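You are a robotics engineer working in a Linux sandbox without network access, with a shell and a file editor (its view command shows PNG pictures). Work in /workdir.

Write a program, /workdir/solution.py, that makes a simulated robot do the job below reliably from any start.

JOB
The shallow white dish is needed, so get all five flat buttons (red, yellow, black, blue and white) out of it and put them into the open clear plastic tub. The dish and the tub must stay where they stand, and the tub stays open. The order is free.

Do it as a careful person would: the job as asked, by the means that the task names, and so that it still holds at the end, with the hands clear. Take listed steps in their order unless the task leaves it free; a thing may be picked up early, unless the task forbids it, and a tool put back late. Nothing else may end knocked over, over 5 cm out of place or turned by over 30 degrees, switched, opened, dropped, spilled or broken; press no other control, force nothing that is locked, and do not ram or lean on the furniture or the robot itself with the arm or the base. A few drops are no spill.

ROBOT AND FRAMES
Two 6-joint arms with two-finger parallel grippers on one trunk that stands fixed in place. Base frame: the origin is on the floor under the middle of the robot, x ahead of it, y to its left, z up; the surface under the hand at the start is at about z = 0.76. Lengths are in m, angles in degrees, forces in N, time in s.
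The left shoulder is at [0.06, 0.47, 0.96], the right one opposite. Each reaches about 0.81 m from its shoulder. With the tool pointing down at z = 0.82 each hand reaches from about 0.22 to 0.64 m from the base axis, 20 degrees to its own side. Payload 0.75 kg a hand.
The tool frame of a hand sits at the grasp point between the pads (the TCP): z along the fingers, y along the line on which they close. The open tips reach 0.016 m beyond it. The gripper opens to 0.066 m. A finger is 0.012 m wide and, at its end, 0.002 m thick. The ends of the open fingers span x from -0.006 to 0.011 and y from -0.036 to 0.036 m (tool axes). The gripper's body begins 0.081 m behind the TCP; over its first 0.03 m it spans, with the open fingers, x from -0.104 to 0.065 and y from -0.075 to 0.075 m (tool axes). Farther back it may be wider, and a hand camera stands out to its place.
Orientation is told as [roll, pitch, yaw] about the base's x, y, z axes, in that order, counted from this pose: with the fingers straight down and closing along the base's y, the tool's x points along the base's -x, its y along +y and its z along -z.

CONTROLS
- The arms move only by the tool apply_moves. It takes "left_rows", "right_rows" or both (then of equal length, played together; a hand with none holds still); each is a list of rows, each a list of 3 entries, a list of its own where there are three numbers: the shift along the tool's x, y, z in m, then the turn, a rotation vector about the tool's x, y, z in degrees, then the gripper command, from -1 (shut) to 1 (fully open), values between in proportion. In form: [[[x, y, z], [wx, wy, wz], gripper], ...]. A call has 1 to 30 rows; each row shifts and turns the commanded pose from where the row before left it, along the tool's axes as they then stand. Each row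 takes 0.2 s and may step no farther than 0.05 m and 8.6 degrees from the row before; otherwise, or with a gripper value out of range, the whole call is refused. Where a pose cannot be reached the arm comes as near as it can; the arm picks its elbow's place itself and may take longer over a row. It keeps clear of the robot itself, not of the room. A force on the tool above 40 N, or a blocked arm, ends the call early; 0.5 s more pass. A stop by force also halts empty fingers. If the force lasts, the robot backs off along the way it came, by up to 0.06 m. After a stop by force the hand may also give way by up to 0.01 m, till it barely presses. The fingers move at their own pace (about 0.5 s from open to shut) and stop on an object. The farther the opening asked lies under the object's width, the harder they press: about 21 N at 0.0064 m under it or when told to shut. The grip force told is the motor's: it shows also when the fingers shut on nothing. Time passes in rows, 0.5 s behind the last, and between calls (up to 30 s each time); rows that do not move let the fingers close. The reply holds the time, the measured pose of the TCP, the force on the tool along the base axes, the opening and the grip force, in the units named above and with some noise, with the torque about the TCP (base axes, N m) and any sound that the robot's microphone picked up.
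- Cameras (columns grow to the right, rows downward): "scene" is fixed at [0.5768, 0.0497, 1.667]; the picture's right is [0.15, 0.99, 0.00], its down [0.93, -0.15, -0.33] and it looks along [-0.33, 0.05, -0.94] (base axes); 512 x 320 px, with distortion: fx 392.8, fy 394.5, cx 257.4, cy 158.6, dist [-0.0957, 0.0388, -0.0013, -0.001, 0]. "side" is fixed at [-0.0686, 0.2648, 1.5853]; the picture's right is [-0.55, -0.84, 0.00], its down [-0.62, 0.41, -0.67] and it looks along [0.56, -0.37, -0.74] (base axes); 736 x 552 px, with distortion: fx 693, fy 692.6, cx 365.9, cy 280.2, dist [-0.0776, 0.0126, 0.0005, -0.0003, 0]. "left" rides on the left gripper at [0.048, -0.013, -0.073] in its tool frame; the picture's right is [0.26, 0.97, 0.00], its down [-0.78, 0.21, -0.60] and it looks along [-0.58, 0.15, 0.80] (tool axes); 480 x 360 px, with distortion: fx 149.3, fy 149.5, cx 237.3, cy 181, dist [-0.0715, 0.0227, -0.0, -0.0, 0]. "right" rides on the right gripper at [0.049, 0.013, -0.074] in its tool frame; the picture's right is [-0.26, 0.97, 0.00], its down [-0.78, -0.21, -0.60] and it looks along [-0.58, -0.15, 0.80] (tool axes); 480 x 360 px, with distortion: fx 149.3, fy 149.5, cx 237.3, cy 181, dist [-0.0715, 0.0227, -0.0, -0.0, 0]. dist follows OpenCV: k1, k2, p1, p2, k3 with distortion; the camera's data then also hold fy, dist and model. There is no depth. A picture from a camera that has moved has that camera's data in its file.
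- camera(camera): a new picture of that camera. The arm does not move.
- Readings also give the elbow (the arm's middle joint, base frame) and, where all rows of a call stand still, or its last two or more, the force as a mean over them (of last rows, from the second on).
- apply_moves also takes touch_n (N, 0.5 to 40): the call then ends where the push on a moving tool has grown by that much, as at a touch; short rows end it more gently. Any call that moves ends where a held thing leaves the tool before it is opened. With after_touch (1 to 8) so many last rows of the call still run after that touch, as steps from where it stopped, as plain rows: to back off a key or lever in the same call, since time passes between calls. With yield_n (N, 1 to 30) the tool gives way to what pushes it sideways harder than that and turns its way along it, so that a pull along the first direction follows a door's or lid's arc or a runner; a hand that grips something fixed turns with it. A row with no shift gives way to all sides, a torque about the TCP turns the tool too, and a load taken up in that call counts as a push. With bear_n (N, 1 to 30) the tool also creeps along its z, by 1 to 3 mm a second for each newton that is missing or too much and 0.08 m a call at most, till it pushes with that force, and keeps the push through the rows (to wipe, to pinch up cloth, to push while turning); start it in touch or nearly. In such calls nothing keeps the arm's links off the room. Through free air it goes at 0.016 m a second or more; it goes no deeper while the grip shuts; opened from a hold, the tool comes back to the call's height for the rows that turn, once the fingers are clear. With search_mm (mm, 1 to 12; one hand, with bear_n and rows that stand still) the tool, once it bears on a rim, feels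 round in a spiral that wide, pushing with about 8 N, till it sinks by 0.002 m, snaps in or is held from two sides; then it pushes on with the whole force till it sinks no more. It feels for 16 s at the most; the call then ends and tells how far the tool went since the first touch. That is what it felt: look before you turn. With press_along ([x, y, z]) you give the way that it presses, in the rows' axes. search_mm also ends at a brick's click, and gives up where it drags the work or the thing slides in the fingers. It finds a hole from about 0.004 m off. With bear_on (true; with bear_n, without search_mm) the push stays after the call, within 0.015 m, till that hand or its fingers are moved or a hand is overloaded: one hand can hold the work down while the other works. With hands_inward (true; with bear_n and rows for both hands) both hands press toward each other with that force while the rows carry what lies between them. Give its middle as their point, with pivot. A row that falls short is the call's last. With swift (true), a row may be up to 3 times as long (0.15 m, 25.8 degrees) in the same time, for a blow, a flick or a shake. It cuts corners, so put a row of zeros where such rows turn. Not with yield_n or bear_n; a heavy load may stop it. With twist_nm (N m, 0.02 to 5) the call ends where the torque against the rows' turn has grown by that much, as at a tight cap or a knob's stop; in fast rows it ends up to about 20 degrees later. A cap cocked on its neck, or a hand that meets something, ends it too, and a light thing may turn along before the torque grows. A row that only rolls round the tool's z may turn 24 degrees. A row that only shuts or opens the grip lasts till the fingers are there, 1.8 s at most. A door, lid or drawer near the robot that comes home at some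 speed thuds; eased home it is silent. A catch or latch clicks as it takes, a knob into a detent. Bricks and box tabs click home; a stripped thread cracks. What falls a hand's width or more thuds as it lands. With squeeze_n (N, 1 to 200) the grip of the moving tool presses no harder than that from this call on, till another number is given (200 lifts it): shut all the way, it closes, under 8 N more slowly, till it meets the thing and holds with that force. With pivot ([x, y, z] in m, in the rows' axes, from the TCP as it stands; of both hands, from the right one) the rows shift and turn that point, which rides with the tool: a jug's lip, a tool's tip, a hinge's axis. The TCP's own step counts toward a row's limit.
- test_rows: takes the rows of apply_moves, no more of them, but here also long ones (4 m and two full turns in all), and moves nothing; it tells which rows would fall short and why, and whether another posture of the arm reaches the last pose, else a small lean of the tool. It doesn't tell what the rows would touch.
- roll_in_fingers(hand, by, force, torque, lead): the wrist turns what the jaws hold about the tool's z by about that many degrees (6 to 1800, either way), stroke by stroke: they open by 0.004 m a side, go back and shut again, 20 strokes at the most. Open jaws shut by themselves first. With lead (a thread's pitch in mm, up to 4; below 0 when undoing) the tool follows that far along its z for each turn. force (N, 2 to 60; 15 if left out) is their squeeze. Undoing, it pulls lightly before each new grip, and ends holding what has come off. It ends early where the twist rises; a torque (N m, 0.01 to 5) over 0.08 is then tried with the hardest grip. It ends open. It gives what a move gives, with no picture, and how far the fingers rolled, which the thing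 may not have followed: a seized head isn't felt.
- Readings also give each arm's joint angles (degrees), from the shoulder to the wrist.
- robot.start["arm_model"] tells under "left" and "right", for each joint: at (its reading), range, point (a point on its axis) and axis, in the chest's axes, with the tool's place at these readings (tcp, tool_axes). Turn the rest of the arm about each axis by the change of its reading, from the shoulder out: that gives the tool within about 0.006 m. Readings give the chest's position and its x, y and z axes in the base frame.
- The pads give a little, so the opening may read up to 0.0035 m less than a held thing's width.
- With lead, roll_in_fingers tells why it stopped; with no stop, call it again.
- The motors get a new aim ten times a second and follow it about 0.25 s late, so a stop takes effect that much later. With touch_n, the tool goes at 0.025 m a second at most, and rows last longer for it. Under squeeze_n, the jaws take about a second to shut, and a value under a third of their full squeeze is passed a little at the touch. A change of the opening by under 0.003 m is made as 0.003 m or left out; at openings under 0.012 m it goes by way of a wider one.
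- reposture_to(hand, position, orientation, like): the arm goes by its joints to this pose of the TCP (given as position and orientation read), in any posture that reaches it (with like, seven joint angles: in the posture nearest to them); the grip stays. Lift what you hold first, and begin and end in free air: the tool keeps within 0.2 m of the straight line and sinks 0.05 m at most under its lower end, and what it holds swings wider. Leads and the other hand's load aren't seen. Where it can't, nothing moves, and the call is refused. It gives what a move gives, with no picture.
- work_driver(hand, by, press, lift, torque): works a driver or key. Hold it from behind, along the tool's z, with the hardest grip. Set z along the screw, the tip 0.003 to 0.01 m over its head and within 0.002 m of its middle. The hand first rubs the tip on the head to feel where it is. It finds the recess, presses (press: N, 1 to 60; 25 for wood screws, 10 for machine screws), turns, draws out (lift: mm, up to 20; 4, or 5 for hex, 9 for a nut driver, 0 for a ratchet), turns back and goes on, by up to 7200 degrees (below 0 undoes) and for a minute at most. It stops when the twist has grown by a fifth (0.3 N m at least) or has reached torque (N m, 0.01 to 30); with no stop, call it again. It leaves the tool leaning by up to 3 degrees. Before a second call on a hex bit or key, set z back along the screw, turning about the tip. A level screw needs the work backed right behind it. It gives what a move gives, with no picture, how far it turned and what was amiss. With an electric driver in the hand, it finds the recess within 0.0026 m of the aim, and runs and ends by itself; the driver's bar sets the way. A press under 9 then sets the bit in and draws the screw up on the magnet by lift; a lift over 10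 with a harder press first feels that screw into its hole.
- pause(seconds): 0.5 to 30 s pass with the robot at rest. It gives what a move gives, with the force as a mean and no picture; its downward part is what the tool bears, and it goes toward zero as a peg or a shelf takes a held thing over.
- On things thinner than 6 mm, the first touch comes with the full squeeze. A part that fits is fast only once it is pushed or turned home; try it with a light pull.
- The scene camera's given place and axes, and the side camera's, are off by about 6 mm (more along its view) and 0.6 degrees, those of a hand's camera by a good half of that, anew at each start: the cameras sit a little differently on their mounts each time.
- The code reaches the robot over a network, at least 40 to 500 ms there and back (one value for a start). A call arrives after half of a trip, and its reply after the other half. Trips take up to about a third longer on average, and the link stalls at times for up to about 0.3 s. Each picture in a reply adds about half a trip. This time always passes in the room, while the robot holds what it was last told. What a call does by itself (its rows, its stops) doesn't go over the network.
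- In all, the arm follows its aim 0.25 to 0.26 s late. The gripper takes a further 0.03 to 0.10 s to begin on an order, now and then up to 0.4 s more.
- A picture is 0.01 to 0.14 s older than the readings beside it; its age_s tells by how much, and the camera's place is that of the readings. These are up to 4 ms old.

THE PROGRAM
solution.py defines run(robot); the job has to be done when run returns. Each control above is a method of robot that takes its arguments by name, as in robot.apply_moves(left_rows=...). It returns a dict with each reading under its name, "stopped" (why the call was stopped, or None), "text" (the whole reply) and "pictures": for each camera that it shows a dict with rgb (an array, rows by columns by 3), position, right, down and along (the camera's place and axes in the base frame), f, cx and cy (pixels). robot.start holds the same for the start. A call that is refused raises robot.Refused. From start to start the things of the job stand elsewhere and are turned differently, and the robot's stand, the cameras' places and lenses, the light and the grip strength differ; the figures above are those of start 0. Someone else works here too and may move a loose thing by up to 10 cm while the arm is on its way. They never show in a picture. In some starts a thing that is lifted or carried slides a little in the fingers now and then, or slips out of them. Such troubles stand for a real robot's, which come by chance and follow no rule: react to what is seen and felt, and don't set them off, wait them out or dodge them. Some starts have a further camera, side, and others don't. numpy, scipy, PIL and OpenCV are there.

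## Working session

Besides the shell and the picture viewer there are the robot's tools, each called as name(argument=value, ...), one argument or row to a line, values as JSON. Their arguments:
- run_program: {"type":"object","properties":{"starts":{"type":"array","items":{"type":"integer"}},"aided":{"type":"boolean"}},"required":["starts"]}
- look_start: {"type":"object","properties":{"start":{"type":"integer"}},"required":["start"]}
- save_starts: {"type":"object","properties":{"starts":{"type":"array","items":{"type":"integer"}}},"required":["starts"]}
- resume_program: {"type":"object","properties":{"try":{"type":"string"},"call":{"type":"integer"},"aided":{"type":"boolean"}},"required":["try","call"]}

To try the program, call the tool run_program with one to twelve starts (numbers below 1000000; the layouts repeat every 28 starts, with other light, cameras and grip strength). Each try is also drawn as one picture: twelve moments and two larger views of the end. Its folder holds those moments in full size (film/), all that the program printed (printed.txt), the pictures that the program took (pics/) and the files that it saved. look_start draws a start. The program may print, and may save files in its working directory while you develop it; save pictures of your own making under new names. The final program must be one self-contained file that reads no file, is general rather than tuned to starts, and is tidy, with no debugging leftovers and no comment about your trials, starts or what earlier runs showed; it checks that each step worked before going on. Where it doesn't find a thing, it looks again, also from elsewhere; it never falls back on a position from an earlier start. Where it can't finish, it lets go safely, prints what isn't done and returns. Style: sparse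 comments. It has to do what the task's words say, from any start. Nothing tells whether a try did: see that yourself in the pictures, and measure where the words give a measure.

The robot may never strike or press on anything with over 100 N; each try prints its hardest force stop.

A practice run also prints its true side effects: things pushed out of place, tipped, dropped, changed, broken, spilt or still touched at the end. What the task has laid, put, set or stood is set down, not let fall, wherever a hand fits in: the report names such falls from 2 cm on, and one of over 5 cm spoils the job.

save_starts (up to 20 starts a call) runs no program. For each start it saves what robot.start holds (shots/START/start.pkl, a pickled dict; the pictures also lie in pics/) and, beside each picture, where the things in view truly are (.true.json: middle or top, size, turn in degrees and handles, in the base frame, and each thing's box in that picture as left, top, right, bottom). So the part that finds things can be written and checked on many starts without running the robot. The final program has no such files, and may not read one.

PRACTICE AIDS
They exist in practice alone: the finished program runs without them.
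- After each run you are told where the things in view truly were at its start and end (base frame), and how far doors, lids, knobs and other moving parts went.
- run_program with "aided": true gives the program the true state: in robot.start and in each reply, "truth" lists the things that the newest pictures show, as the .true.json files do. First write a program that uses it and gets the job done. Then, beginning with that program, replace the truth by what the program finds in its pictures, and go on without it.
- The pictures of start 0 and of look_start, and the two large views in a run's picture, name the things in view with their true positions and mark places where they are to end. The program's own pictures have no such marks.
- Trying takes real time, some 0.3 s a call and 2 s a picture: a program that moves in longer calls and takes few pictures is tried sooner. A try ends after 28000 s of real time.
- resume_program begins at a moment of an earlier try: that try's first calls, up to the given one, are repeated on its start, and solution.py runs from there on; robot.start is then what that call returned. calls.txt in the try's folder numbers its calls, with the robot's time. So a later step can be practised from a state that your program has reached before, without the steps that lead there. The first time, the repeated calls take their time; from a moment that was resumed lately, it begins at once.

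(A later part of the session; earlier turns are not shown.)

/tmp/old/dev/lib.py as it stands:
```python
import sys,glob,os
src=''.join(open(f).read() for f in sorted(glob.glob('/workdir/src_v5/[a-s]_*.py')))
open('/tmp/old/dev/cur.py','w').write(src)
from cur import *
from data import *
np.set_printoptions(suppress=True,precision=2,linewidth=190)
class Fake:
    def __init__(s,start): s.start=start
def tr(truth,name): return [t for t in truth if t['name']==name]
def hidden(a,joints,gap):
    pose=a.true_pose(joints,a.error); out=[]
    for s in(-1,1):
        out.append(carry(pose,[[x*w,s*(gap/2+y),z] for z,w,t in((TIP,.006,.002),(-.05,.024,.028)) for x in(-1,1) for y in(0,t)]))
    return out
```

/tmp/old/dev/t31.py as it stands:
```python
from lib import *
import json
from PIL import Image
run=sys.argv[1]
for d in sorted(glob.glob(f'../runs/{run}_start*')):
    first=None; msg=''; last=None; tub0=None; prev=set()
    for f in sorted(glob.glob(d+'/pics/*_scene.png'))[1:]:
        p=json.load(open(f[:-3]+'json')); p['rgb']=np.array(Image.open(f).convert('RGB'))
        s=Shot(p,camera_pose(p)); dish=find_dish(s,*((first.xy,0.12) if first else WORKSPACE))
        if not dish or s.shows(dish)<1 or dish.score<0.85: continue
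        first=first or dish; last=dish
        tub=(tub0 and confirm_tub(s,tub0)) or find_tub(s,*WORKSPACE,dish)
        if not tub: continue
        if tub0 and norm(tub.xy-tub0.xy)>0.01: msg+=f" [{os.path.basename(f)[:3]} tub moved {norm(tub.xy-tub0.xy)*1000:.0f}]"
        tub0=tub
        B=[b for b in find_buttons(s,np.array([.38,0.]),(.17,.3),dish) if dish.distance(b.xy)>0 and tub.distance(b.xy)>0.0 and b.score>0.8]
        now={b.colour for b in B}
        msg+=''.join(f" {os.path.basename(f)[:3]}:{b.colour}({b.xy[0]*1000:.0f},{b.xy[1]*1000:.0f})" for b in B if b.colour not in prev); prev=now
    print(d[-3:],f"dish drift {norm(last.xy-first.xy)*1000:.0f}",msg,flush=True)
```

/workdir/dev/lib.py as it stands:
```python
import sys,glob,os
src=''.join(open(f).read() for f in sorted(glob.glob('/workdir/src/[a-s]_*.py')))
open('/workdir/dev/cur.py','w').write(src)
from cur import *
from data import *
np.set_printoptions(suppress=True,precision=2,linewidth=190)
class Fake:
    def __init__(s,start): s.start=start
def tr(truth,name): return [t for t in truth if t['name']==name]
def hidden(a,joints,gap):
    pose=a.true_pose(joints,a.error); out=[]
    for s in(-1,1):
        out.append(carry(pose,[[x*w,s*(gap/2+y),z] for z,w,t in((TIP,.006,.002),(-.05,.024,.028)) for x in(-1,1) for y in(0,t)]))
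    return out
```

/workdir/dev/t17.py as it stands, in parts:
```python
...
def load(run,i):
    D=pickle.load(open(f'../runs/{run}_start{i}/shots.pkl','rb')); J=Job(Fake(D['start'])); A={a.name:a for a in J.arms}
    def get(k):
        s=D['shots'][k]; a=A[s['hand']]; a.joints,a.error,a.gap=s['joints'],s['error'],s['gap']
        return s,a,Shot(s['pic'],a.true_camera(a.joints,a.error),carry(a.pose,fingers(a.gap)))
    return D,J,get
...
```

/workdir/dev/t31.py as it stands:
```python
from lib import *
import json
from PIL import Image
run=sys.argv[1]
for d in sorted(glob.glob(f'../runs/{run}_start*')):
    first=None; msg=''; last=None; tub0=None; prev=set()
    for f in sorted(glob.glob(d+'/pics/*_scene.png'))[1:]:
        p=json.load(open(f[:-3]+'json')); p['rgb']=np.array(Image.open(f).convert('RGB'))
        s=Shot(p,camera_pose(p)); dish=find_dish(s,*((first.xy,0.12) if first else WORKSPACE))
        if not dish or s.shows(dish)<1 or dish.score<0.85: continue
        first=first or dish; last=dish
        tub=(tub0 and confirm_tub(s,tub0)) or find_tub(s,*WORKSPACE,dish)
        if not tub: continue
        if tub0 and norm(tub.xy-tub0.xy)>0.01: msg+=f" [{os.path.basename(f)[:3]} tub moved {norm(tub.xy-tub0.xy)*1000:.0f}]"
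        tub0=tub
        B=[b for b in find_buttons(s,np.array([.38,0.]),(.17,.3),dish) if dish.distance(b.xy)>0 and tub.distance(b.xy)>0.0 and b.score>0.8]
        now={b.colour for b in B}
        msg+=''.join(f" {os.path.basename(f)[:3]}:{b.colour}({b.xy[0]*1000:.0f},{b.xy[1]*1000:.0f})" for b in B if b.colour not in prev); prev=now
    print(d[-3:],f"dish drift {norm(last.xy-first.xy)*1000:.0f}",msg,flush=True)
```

run_program(
  starts=[260,261,262,263,264,265,266,267,268,269,270,271],
)

```text
start 260: the program ran to its end; ended at 457 s after 244 calls; force stops 0; side effects: none; picture: runs/059_start260/film.png
truly, at the start (base frame, m): button middle [0.38, -0.023, 0.766], turned -90.0 degrees; plastic tub middle [0.414, -0.219, 0.818], turned -81.0 degrees; button middle [0.358, -0.007, 0.766], turned -90.0 degrees; button middle [0.402, -0.007, 0.766], turned -90.0 degrees; button middle [0.366, 0.019, 0.766], turned -90.0 degrees; button middle [0.394, 0.019, 0.766], turned -90.0 degrees; button dish middle [0.38, 0.0, 0.772], turned -90.0 degrees; sewing thread middle [0.535, -0.318, 0.76]; pair of shorts middle [0.617, -0.096, 0.766], its own corners [[0.539, 0.037, 0.761], [0.525, 0.041, 0.761], [0.555, -0.321, 0.762], [0.505, -0.198, 0.762]], 56% lying open
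truly, at the end (base frame, m): button middle [0.436, -0.215, 0.769], turned -149.0 degrees; plastic tub middle [0.414, -0.219, 0.818], turned -81.0 degrees; button middle [0.411, -0.217, 0.768], turned -66.0 degrees; button middle [0.422, -0.22, 0.773], turned -59.0 degrees; button middle [0.432, -0.217, 0.766], turned -118.0 degrees; button middle [0.428, -0.218, 0.777], turned -137.0 degrees; wrist strap middle [0.526, -0.48, 0.762]; sewing thread middle [0.535, -0.318, 0.76]; charging cable plug middle [0.575, -0.498, 0.763], turned -54.0 degrees; handwritten list middle [0.644, 0.427, 0.76], its own corners [[0.517, 0.441, 0.76], [0.588, 0.312, 0.76], [0.772, 0.412, 0.76], [0.701, 0.542, 0.76]], 100% lying open; power bank middle [0.611, -0.565, 0.772], turned -101.0 degrees
All buttons are in the tub.

start 261: the program ran to its end; ended at 589 s after 362 calls; force stops 0; side effects: none; picture: runs/059_start261/film.png
truly, at the start (base frame, m): button middle [0.43, 0.027, 0.766], turned -90.0 degrees; plastic tub middle [0.442, -0.102, 0.818], turned -52.0 degrees; button middle [0.408, 0.043, 0.766], turned -90.0 degrees; button middle [0.452, 0.043, 0.766], turned -90.0 degrees; button middle [0.416, 0.069, 0.766], turned -90.0 degrees; button middle [0.444, 0.069, 0.766], turned -90.0 degrees; button dish middle [0.43, 0.05, 0.772], turned -90.0 degrees; sewing thread middle [0.585, -0.268, 0.76]
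truly, at the end (base frame, m): button middle [0.456, -0.089, 0.777], turned 55.0 degrees; plastic tub middle [0.443, -0.101, 0.818], turned -52.0 degrees; button middle [0.446, -0.104, 0.768], turned -161.0 degrees; button middle [0.452, -0.091, 0.773], turned 78.0 degrees; button middle [0.452, -0.078, 0.768], turned 63.0 degrees; button middle [0.46, -0.095, 0.766], turned -154.0 degrees; wrist strap middle [0.576, -0.43, 0.762]; sewing thread middle [0.585, -0.268, 0.76]; charging cable plug middle [0.625, -0.448, 0.763], turned -54.0 degrees
All buttons are in the tub.

start 262: the program ran to its end; ended at 490 s after 345 calls; force stops 0; side effects: none; picture: runs/059_start262/film.png
truly, at the start (base frame, m): button middle [0.43, 0.027, 0.766], turned -90.0 degrees; plastic tub middle [0.412, -0.158, 0.818], turned -175.0 degrees; button middle [0.408, 0.043, 0.766], turned -90.0 degrees; button middle [0.452, 0.043, 0.766], turned -90.0 degrees; button middle [0.416, 0.069, 0.766], turned -90.0 degrees; button middle [0.444, 0.069, 0.766], turned -90.0 degrees; button dish middle [0.43, 0.05, 0.772], turned -90.0 degrees; threaded needle middle [0.541, -0.103, 0.76], turned -9.0 degrees
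truly, at the end (base frame, m): button middle [0.409, -0.141, 0.773], turned 18.0 degrees; plastic tub middle [0.412, -0.158, 0.818], turned -175.0 degrees; button middle [0.411, -0.141, 0.766], turned -21.0 degrees; button middle [0.43, -0.133, 0.768], turned -109.0 degrees; button middle [0.41, -0.141, 0.769], turned -114.0 degrees; button middle [0.413, -0.141, 0.777], turned -30.0 degrees; wrist strap middle [0.576, -0.43, 0.762]; sewing thread middle [0.585, -0.268, 0.76]; charging cable plug middle [0.625, -0.448, 0.763], turned -54.0 degrees; button dish middle [0.433, 0.049, 0.772], turned -89.0 degrees
All buttons are in the tub.

start 263: the program ran to its end; ended at 266 s after 165 calls; force stops 0; side effects: none; picture: runs/059_start263/film.png
truly, at the start (base frame, m): button middle [0.38, 0.077, 0.766], turned -90.0 degrees; plastic tub middle [0.397, -0.061, 0.818], turned -178.0 degrees; button middle [0.358, 0.093, 0.766], turned -90.0 degrees; button middle [0.402, 0.093, 0.766], turned -90.0 degrees; button middle [0.366, 0.119, 0.766], turned -90.0 degrees; button middle [0.394, 0.119, 0.766], turned -90.0 degrees; button dish middle [0.38, 0.1, 0.772], turned -90.0 degrees; sewing thread middle [0.535, -0.218, 0.76]
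truly, at the end (base frame, m): button middle [0.404, -0.044, 0.766], turned -88.0 degrees; plastic tub middle [0.397, -0.062, 0.818], turned -178.0 degrees; button middle [0.39, -0.072, 0.769], turned 93.0 degrees; button middle [0.43, -0.054, 0.766], turned 123.0 degrees; button middle [0.392, -0.073, 0.766], turned 53.0 degrees; button middle [0.382, -0.077, 0.773], turned 16.0 degrees; wrist strap middle [0.526, -0.38, 0.762]; charging cable plug middle [0.575, -0.398, 0.763], turned -54.0 degrees; sewing thread middle [0.535, -0.218, 0.76]; button dish middle [0.382, 0.096, 0.772], turned -90.0 degrees; power bank middle [0.611, -0.465, 0.772], turned -101.0 degrees; handwritten list middle [0.644, 0.527, 0.76], its own corners [[0.517, 0.542, 0.76], [0.588, 0.412, 0.76], [0.772, 0.513, 0.76], [0.701, 0.642, 0.76]], 100% lying open
All buttons are in the tub.

start 264: the program ran to its end; ended at 391 s after 220 calls; force stops 0; side effects: none; picture: runs/059_start264/film.png
truly, at the start (base frame, m): button middle [0.38, 0.077, 0.766], turned -90.0 degrees; plastic tub middle [0.325, -0.09, 0.818], turned 141.0 degrees; button middle [0.358, 0.093, 0.766], turned -90.0 degrees; button middle [0.402, 0.093, 0.766], turned -90.0 degrees; button middle [0.366, 0.119, 0.766], turned -90.0 degrees; button middle [0.394, 0.119, 0.766], turned -90.0 degrees; button dish middle [0.38, 0.1, 0.772], turned -90.0 degrees; sewing thread middle [0.535, -0.218, 0.76]
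truly, at the end (base frame, m): button middle [0.322, -0.092, 0.773], turned -15.0 degrees; plastic tub middle [0.326, -0.092, 0.818], turned 140.0 degrees; button middle [0.322, -0.097, 0.769], turned 58.0 degrees; button middle [0.315, -0.072, 0.768], turned 83.0 degrees; button middle [0.321, -0.088, 0.766], turned 11.0 degrees; button middle [0.307, -0.062, 0.769], turned 26.0 degrees; wrist strap middle [0.526, -0.38, 0.762]; charging cable plug middle [0.575, -0.398, 0.763], turned -54.0 degrees; sewing thread middle [0.535, -0.218, 0.76]; button dish middle [0.385, 0.096, 0.772], turned -89.0 degrees; power bank middle [0.611, -0.465, 0.772], turned -101.0 degrees
All buttons are in the tub.

start 265: the program ran to its end; ended at 248 s after 169 calls; force stops 0; side effects: none; picture: runs/059_start265/film.png
truly, at the start (base frame, m): button middle [0.43, 0.127, 0.766], turned -90.0 degrees; plastic tub middle [0.306, -0.101, 0.818], turned -71.0 degrees; button middle [0.408, 0.143, 0.766], turned -90.0 degrees; button middle [0.452, 0.143, 0.766], turned -90.0 degrees; button middle [0.416, 0.169, 0.766], turned -90.0 degrees; button middle [0.444, 0.169, 0.766], turned -90.0 degrees; button dish middle [0.43, 0.15, 0.772], turned -90.0 degrees; sewing thread middle [0.585, -0.168, 0.76]
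truly, at the end (base frame, m): button middle [0.302, -0.087, 0.768], turned -61.0 degrees; plastic tub middle [0.306, -0.101, 0.818], turned -71.0 degrees; button middle [0.307, -0.101, 0.766], turned -87.0 degrees; button middle [0.3, -0.068, 0.768], turned -125.0 degrees; button middle [0.303, -0.088, 0.772], turned -124.0 degrees; button middle [0.302, -0.088, 0.776], turned -46.0 degrees; button dish middle [0.436, 0.152, 0.772], turned -88.0 degrees; wrist strap middle [0.576, -0.33, 0.762]; charging cable plug middle [0.625, -0.348, 0.763], turned -54.0 degrees; power bank middle [0.661, -0.415, 0.772], turned -101.0 degrees
All buttons are in the tub.

start 266: the program ran to its end; ended at 468 s after 341 calls; force stops 0; side effects: none; picture: runs/059_start266/film.png
truly, at the start (base frame, m): button middle [0.43, 0.127, 0.766], turned -90.0 degrees; plastic tub middle [0.416, -0.081, 0.818], turned 164.0 degrees; button middle [0.408, 0.143, 0.766], turned -90.0 degrees; button middle [0.452, 0.143, 0.766], turned -90.0 degrees; button middle [0.416, 0.169, 0.766], turned -90.0 degrees; button middle [0.444, 0.169, 0.766], turned -90.0 degrees; button dish middle [0.43, 0.15, 0.772], turned -90.0 degrees; sewing thread middle [0.585, -0.168, 0.76]
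truly, at the end (base frame, m): button middle [0.426, -0.054, 0.773], turned -75.0 degrees; plastic tub middle [0.416, -0.081, 0.818], turned 164.0 degrees; button middle [0.42, -0.067, 0.766], turned -101.0 degrees; button middle [0.419, -0.07, 0.775], turned -136.0 degrees; button middle [0.418, -0.072, 0.769], turned -131.0 degrees; button middle [0.423, -0.047, 0.768], turned -49.0 degrees; button dish middle [0.433, 0.148, 0.772], turned -90.0 degrees; wrist strap middle [0.576, -0.33, 0.762]; charging cable plug middle [0.625, -0.348, 0.763], turned -54.0 degrees; power bank middle [0.661, -0.415, 0.772], turned -101.0 degrees
All buttons are in the tub.

start 267: the program ran to its end; ended at 330 s after 168 calls; force stops 0; side effects: none; picture: runs/059_start267/film.png
truly, at the start (base frame, m): button middle [0.38, 0.077, 0.766], turned -90.0 degrees; plastic tub middle [0.345, -0.096, 0.818], turned -120.0 degrees; button middle [0.358, 0.093, 0.766], turned -90.0 degrees; button middle [0.402, 0.093, 0.766], turned -90.0 degrees; button middle [0.366, 0.119, 0.766], turned -90.0 degrees; button middle [0.394, 0.119, 0.766], turned -90.0 degrees; button dish middle [0.38, 0.1, 0.772], turned -90.0 degrees; threaded needle middle [0.491, -0.053, 0.76], turned -9.0 degrees; sewing thread middle [0.535, -0.218, 0.76]; pair of shorts middle [0.617, 0.004, 0.766], its own corners [[0.539, 0.137, 0.761], [0.525, 0.141, 0.761], [0.555, -0.221, 0.762], [0.505, -0.098, 0.762]], 56% lying open
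truly, at the end (base frame, m): button middle [0.333, -0.074, 0.766], turned 20.0 degrees; plastic tub middle [0.345, -0.094, 0.818], turned -120.0 degrees; button middle [0.34, -0.107, 0.766], turned 125.0 degrees; button middle [0.324, -0.094, 0.768], turned 90.0 degrees; button middle [0.345, -0.11, 0.769], turned 92.0 degrees; button middle [0.342, -0.102, 0.773], turned 170.0 degrees; wrist strap middle [0.526, -0.38, 0.762]; charging cable plug middle [0.575, -0.398, 0.763], turned -54.0 degrees; button dish middle [0.382, 0.096, 0.772], turned -90.0 degrees; sewing thread middle [0.535, -0.218, 0.76]; power bank middle [0.611, -0.465, 0.772], turned -101.0 degrees
All buttons are in the tub.

start 268: the program ran to its end; ended at 654 s after 341 calls; force stops 0; side effects: none; picture: runs/059_start268/film.png
truly, at the start (base frame, m): button middle [0.38, 0.077, 0.766], turned -90.0 degrees; plastic tub middle [0.366, -0.107, 0.818], turned 92.0 degrees; button middle [0.358, 0.093, 0.766], turned -90.0 degrees; button middle [0.402, 0.093, 0.766], turned -90.0 degrees; button middle [0.366, 0.119, 0.766], turned -90.0 degrees; button middle [0.394, 0.119, 0.766], turned -90.0 degrees; button dish middle [0.38, 0.1, 0.772], turned -90.0 degrees; threaded needle middle [0.491, -0.053, 0.76], turned -9.0 degrees; sewing thread middle [0.535, -0.218, 0.76]
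truly, at the end (base frame, m): button middle [0.382, -0.104, 0.769], turned 54.0 degrees; plastic tub middle [0.366, -0.107, 0.818], turned 92.0 degrees; button middle [0.383, -0.105, 0.766], turned 50.0 degrees; button middle [0.385, -0.111, 0.777], turned -17.0 degrees; button middle [0.385, -0.105, 0.773], turned -36.0 degrees; button middle [0.371, -0.087, 0.769], turned 57.0 degrees; wrist strap middle [0.526, -0.38, 0.762]; sewing thread middle [0.535, -0.218, 0.76]; button dish middle [0.38, 0.097, 0.772], turned -91.0 degrees; power bank middle [0.611, -0.465, 0.772], turned -101.0 degrees
All buttons are in the tub.

start 269: the program ran to its end; ended at 499 s after 343 calls; force stops 0; side effects: none; picture: runs/059_start269/film.png
truly, at the start (base frame, m): button middle [0.43, 0.127, 0.766], turned -90.0 degrees; plastic tub middle [0.399, -0.139, 0.818], turned 64.0 degrees; button middle [0.408, 0.143, 0.766], turned -90.0 degrees; button middle [0.452, 0.143, 0.766], turned -90.0 degrees; button middle [0.416, 0.169, 0.766], turned -90.0 degrees; button middle [0.444, 0.169, 0.766], turned -90.0 degrees; button dish middle [0.43, 0.15, 0.772], turned -90.0 degrees; sewing thread middle [0.585, -0.168, 0.76]; handwritten list middle [0.695, 0.577, 0.76], its own corners [[0.567, 0.591, 0.76], [0.638, 0.462, 0.76], [0.822, 0.562, 0.76], [0.751, 0.692, 0.76]], 100% lying open
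truly, at the end (base frame, m): button middle [0.411, -0.144, 0.769], turned -103.0 degrees; plastic tub middle [0.398, -0.14, 0.818], turned 64.0 degrees; button middle [0.409, -0.14, 0.766], turned -148.0 degrees; button middle [0.39, -0.139, 0.768], turned 178.0 degrees; button middle [0.411, -0.144, 0.773], turned 154.0 degrees; button middle [0.411, -0.144, 0.777], turned -84.0 degrees; button dish middle [0.437, 0.151, 0.772], turned -90.0 degrees; wrist strap middle [0.576, -0.33, 0.762]; charging cable plug middle [0.625, -0.348, 0.763], turned -54.0 degrees; power bank middle [0.661, -0.415, 0.772], turned -101.0 degrees; sewing thread middle [0.585, -0.168, 0.76]
All buttons are in the tub.

start 270: the program ran to its end; ended at 230 s after 155 calls; force stops 0; side effects: none; picture: runs/059_start270/film.png
truly, at the start (base frame, m): button middle [0.38, -0.023, 0.766], turned -90.0 degrees; plastic tub middle [0.351, -0.237, 0.818], turned -81.0 degrees; button middle [0.358, -0.007, 0.766], turned -90.0 degrees; button middle [0.402, -0.007, 0.766], turned -90.0 degrees; button middle [0.366, 0.019, 0.766], turned -90.0 degrees; button middle [0.394, 0.019, 0.766], turned -90.0 degrees; button dish middle [0.38, 0.0, 0.772], turned -90.0 degrees; sewing thread middle [0.535, -0.318, 0.76]; wrist strap middle [0.526, -0.48, 0.762]; pair of shorts middle [0.617, -0.096, 0.766], its own corners [[0.539, 0.037, 0.761], [0.525, 0.041, 0.761], [0.555, -0.321, 0.762], [0.505, -0.198, 0.762]], 56% lying open; charging cable plug middle [0.575, -0.498, 0.763], turned -54.0 degrees
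truly, at the end (base frame, m): button middle [0.369, -0.233, 0.766], turned -81.0 degrees; plastic tub middle [0.352, -0.236, 0.818], turned -81.0 degrees; button middle [0.369, -0.236, 0.769], turned -116.0 degrees; button middle [0.368, -0.236, 0.773], turned -49.0 degrees; button middle [0.365, -0.236, 0.776], turned -50.0 degrees; button middle [0.364, -0.236, 0.78], turned -132.0 degrees; wrist strap middle [0.526, -0.48, 0.762]; sewing thread middle [0.535, -0.318, 0.76]; charging cable plug middle [0.575, -0.498, 0.763], turned -54.0 degrees; power bank middle [0.611, -0.565, 0.772], turned -101.0 degrees; handwritten list middle [0.644, 0.427, 0.76], its own corners [[0.517, 0.441, 0.76], [0.588, 0.312, 0.76], [0.772, 0.412, 0.76], [0.701, 0.542, 0.76]], 100% lying open
All buttons are in the tub.

start 271: the program ran to its end; ended at 527 s after 395 calls; force stops 0; side effects: none; picture: runs/059_start271/film.png
truly, at the start (base frame, m): button middle [0.48, 0.177, 0.766], turned -90.0 degrees; plastic tub middle [0.454, -0.102, 0.818], turned -57.0 degrees; button middle [0.458, 0.193, 0.766], turned -90.0 degrees; button middle [0.502, 0.193, 0.766], turned -90.0 degrees; button middle [0.466, 0.219, 0.766], turned -90.0 degrees; button middle [0.494, 0.219, 0.766], turned -90.0 degrees; button dish middle [0.48, 0.2, 0.772], turned -90.0 degrees
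truly, at the end (base frame, m): button middle [0.468, -0.091, 0.773], turned 95.0 degrees; plastic tub middle [0.455, -0.101, 0.818], turned -57.0 degrees; button middle [0.466, -0.094, 0.769], turned 163.0 degrees; button middle [0.47, -0.096, 0.776], turned 177.0 degrees; button middle [0.465, -0.091, 0.766], turned 109.0 degrees; button middle [0.471, -0.093, 0.78], turned 109.0 degrees; button dish middle [0.48, 0.2, 0.772], turned -90.0 degrees; wrist strap middle [0.626, -0.28, 0.762]
All buttons are in the tub.
```

run_program(
  starts=[272,273,274,275],
)

```text
start 272: the program ran to its end; ended at 284 s after 185 calls; force stops 0; side effects: none; picture: runs/060_start272/film.png
truly, at the start (base frame, m): button middle [0.43, 0.077, 0.766], turned -90.0 degrees; plastic tub middle [0.378, -0.061, 0.818], turned 165.0 degrees; button middle [0.408, 0.093, 0.766], turned -90.0 degrees; button middle [0.452, 0.093, 0.766], turned -90.0 degrees; button middle [0.416, 0.119, 0.766], turned -90.0 degrees; button middle [0.444, 0.119, 0.766], turned -90.0 degrees; button dish middle [0.43, 0.1, 0.772], turned -90.0 degrees
truly, at the end (base frame, m): button middle [0.353, -0.062, 0.768], turned 13.0 degrees; plastic tub middle [0.378, -0.061, 0.818], turned 165.0 degrees; button middle [0.368, -0.061, 0.766], turned -40.0 degrees; button middle [0.365, -0.083, 0.768], turned 61.0 degrees; button middle [0.397, -0.07, 0.766], turned 116.0 degrees; button middle [0.381, -0.055, 0.768], turned 172.0 degrees; wrist strap middle [0.576, -0.38, 0.762]; button dish middle [0.43, 0.099, 0.772], turned -91.0 degrees; sewing thread middle [0.585, -0.218, 0.76]; power bank middle [0.661, -0.465, 0.772], turned -101.0 degrees
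All buttons are in the tub.

start 273: the program ran to its end; ended at 356 s after 183 calls; force stops 0; side effects: none; picture: runs/060_start273/film.png
truly, at the start (base frame, m): button middle [0.43, 0.027, 0.766], turned -90.0 degrees; plastic tub middle [0.364, -0.105, 0.818], turned 152.0 degrees; button middle [0.408, 0.043, 0.766], turned -90.0 degrees; button middle [0.452, 0.043, 0.766], turned -90.0 degrees; button middle [0.416, 0.069, 0.766], turned -90.0 degrees; button middle [0.444, 0.069, 0.766], turned -90.0 degrees; button dish middle [0.43, 0.05, 0.772], turned -90.0 degrees
truly, at the end (base frame, m): button middle [0.369, -0.128, 0.766], turned -2.0 degrees; plastic tub middle [0.364, -0.105, 0.818], turned 152.0 degrees; button middle [0.36, -0.107, 0.766], turned -43.0 degrees; button middle [0.365, -0.115, 0.773], turned 97.0 degrees; button middle [0.362, -0.111, 0.769], turned 87.0 degrees; button middle [0.362, -0.114, 0.777], turned 19.0 degrees; wrist strap middle [0.576, -0.43, 0.762]; sewing thread middle [0.585, -0.268, 0.76]; charging cable plug middle [0.625, -0.448, 0.763], turned -54.0 degrees
All buttons are in the tub.

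start 274: the program ran to its end; ended at 652 s after 354 calls; force stops 0; side effects: none; picture: runs/060_start274/film.png
truly, at the start (base frame, m): button middle [0.38, 0.127, 0.766], turned -90.0 degrees; plastic tub middle [0.356, -0.131, 0.818], turned 60.0 degrees; button middle [0.358, 0.143, 0.766], turned -90.0 degrees; button middle [0.402, 0.143, 0.766], turned -90.0 degrees; button middle [0.366, 0.169, 0.766], turned -90.0 degrees; button middle [0.394, 0.169, 0.766], turned -90.0 degrees; button dish middle [0.38, 0.15, 0.772], turned -90.0 degrees; handwritten list middle [0.645, 0.577, 0.76], its own corners [[0.517, 0.591, 0.76], [0.588, 0.462, 0.76], [0.772, 0.562, 0.76], [0.701, 0.692, 0.76]], 100% lying open; sewing thread middle [0.535, -0.168, 0.76]
truly, at the end (base frame, m): button middle [0.369, -0.136, 0.78], turned -53.0 degrees; plastic tub middle [0.356, -0.13, 0.818], turned 60.0 degrees; button middle [0.366, -0.133, 0.766], turned -15.0 degrees; button middle [0.365, -0.13, 0.777], turned -100.0 degrees; button middle [0.368, -0.132, 0.769], turned -66.0 degrees; button middle [0.366, -0.133, 0.773], turned -8.0 degrees; wrist strap middle [0.526, -0.33, 0.762]; button dish middle [0.388, 0.151, 0.772], turned -90.0 degrees; charging cable plug middle [0.575, -0.348, 0.763], turned -54.0 degrees; power bank middle [0.611, -0.415, 0.772], turned -101.0 degrees; sewing thread middle [0.535, -0.168, 0.76]
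All buttons are in the tub.

start 275: the program ran to its end; ended at 353 s after 223 calls; force stops 0; side effects: none; picture: runs/060_start275/film.png
truly, at the start (base frame, m): button middle [0.38, 0.077, 0.766], turned -90.0 degrees; plastic tub middle [0.371, -0.105, 0.818], turned -119.0 degrees; button middle [0.358, 0.093, 0.766], turned -90.0 degrees; button middle [0.402, 0.093, 0.766], turned -90.0 degrees; button middle [0.366, 0.119, 0.766], turned -90.0 degrees; button middle [0.394, 0.119, 0.766], turned -90.0 degrees; button dish middle [0.38, 0.1, 0.772], turned -90.0 degrees; sewing thread middle [0.535, -0.218, 0.76]; pair of shorts middle [0.617, 0.004, 0.766], its own corners [[0.539, 0.137, 0.761], [0.525, 0.141, 0.761], [0.555, -0.221, 0.762], [0.505, -0.098, 0.762]], 56% lying open
truly, at the end (base frame, m): button middle [0.348, -0.046, 0.776], turned 133.0 degrees; plastic tub middle [0.329, -0.034, 0.818], turned -122.0 degrees; button middle [0.345, -0.044, 0.78], turned -160.0 degrees; button middle [0.341, -0.041, 0.766], turned 110.0 degrees; button middle [0.344, -0.042, 0.773], turned 139.0 degrees; button middle [0.343, -0.041, 0.769], turned -160.0 degrees; wrist strap middle [0.526, -0.38, 0.762]; charging cable plug middle [0.575, -0.398, 0.763], turned -54.0 degrees; sewing thread middle [0.535, -0.218, 0.76]; button dish middle [0.38, 0.097, 0.772], turned -89.0 degrees; power bank middle [0.611, -0.465, 0.772], turned -101.0 degrees; handwritten list middle [0.644, 0.527, 0.76], its own corners [[0.517, 0.541, 0.76], [0.588, 0.412, 0.76], [0.772, 0.512, 0.76], [0.701, 0.642, 0.76]], 100% lying open
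All buttons are in the tub.
```

```bash
cd /workdir; cmp solution.py dev/final_e.py && cmp solution.py runs/060_start275/solution.py && echo same; cd dev; for r in 058 059 060; do python t31.py $r | sed -E 's/ [0-9]{3}:[a-z]+\([-0-9,]*\)//g; s/ dish drift /:/' | tr '\n' ' '; done; echo; cat ../runs/05[89]_start*/printed.txt ../runs/060_start*/printed.txt | sort | uniq -c; python - <<'E'
import json,glob
print([(f.split('/')[-1][:-5],round(json.load(open(f))['position'][2],2)) for f in sorted(glob.glob('../runs/060_start275/pics/*.json')) if int(f.split('/')[-1][:3])<100 and 'side' not in f])
E
```

```text
same
248:2  249:11  250:5  251:6  252:5  253:2  254:11  255:3  256:8  257:6  258:5  259:4  260:3  261:2  262:3  263:5  264:7  265:7  266:4  267:4  268:3  269:7  270:4  271:1  272:1  273:5  274:8  275:3  [080 tub moved 84] 
     28 All buttons are in the tub.
[('000_left', 1.14), ('000_right', 1.14), ('000_scene', 1.65), ('004_scene', 1.65), ('005_scene', 1.65), ('007_left', 1.0), ('010_left', 1.0), ('012_left', 1.0), ('015_left', 1.0), ('017_scene', 1.65), ('020_left', 1.0), ('022_left', 0.9), ('023_scene', 1.65), ('025_left', 0.86), ('059_left', 0.9), ('062_scene', 1.65), ('065_right', 1.0), ('067_right', 1.0), ('070_right', 1.0), ('072_right', 1.0), ('075_right', 1.0), ('077_right', 0.98), ('080_scene', 1.65), ('083_right', 1.01), ('086_right', 0.9), ('087_scene', 1.65), ('089_right', 0.87)]
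```

View /workdir/runs/060_start275/film.png

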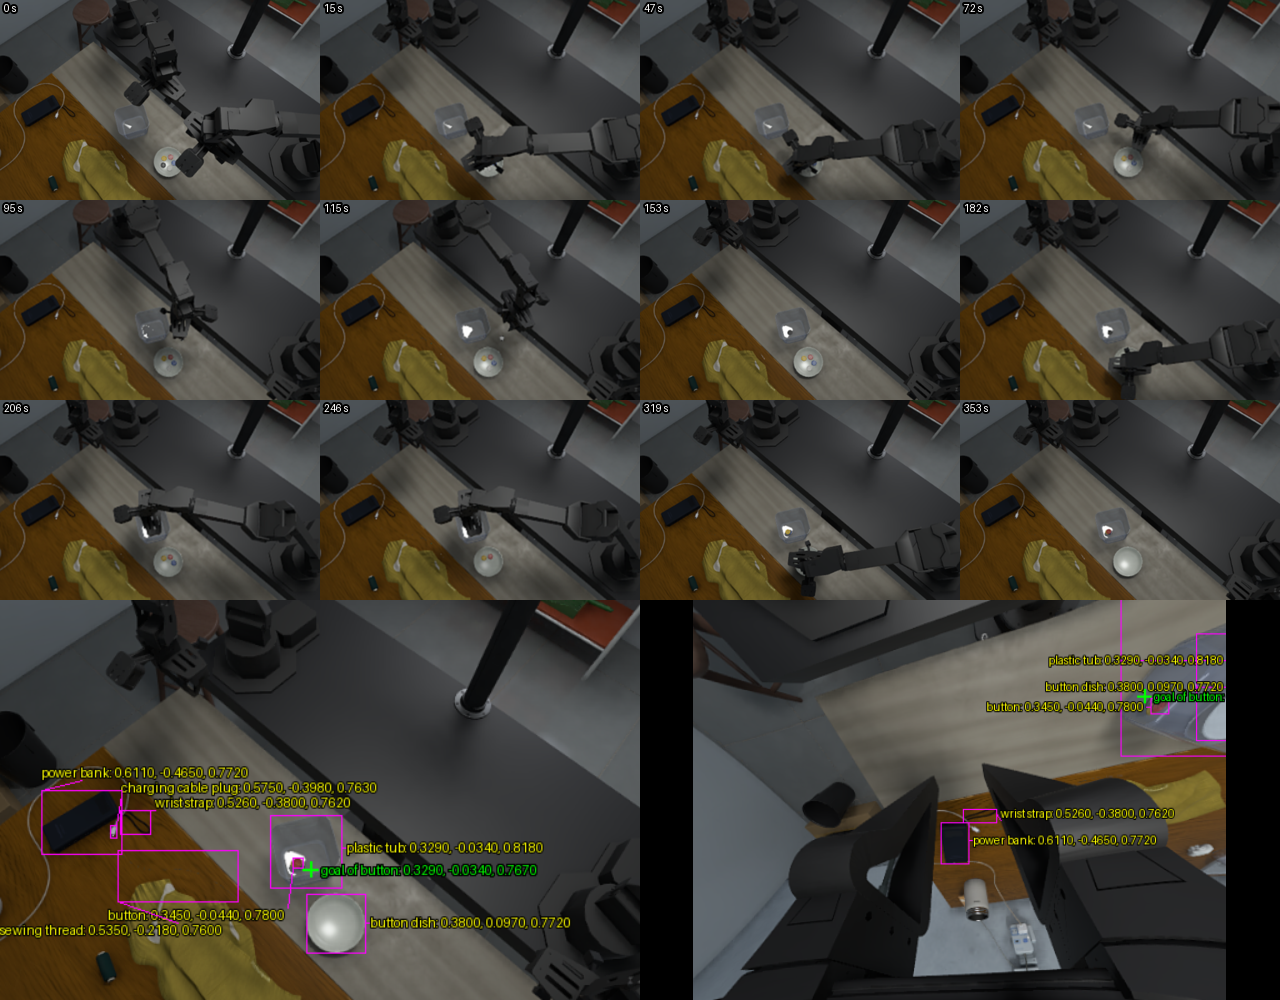

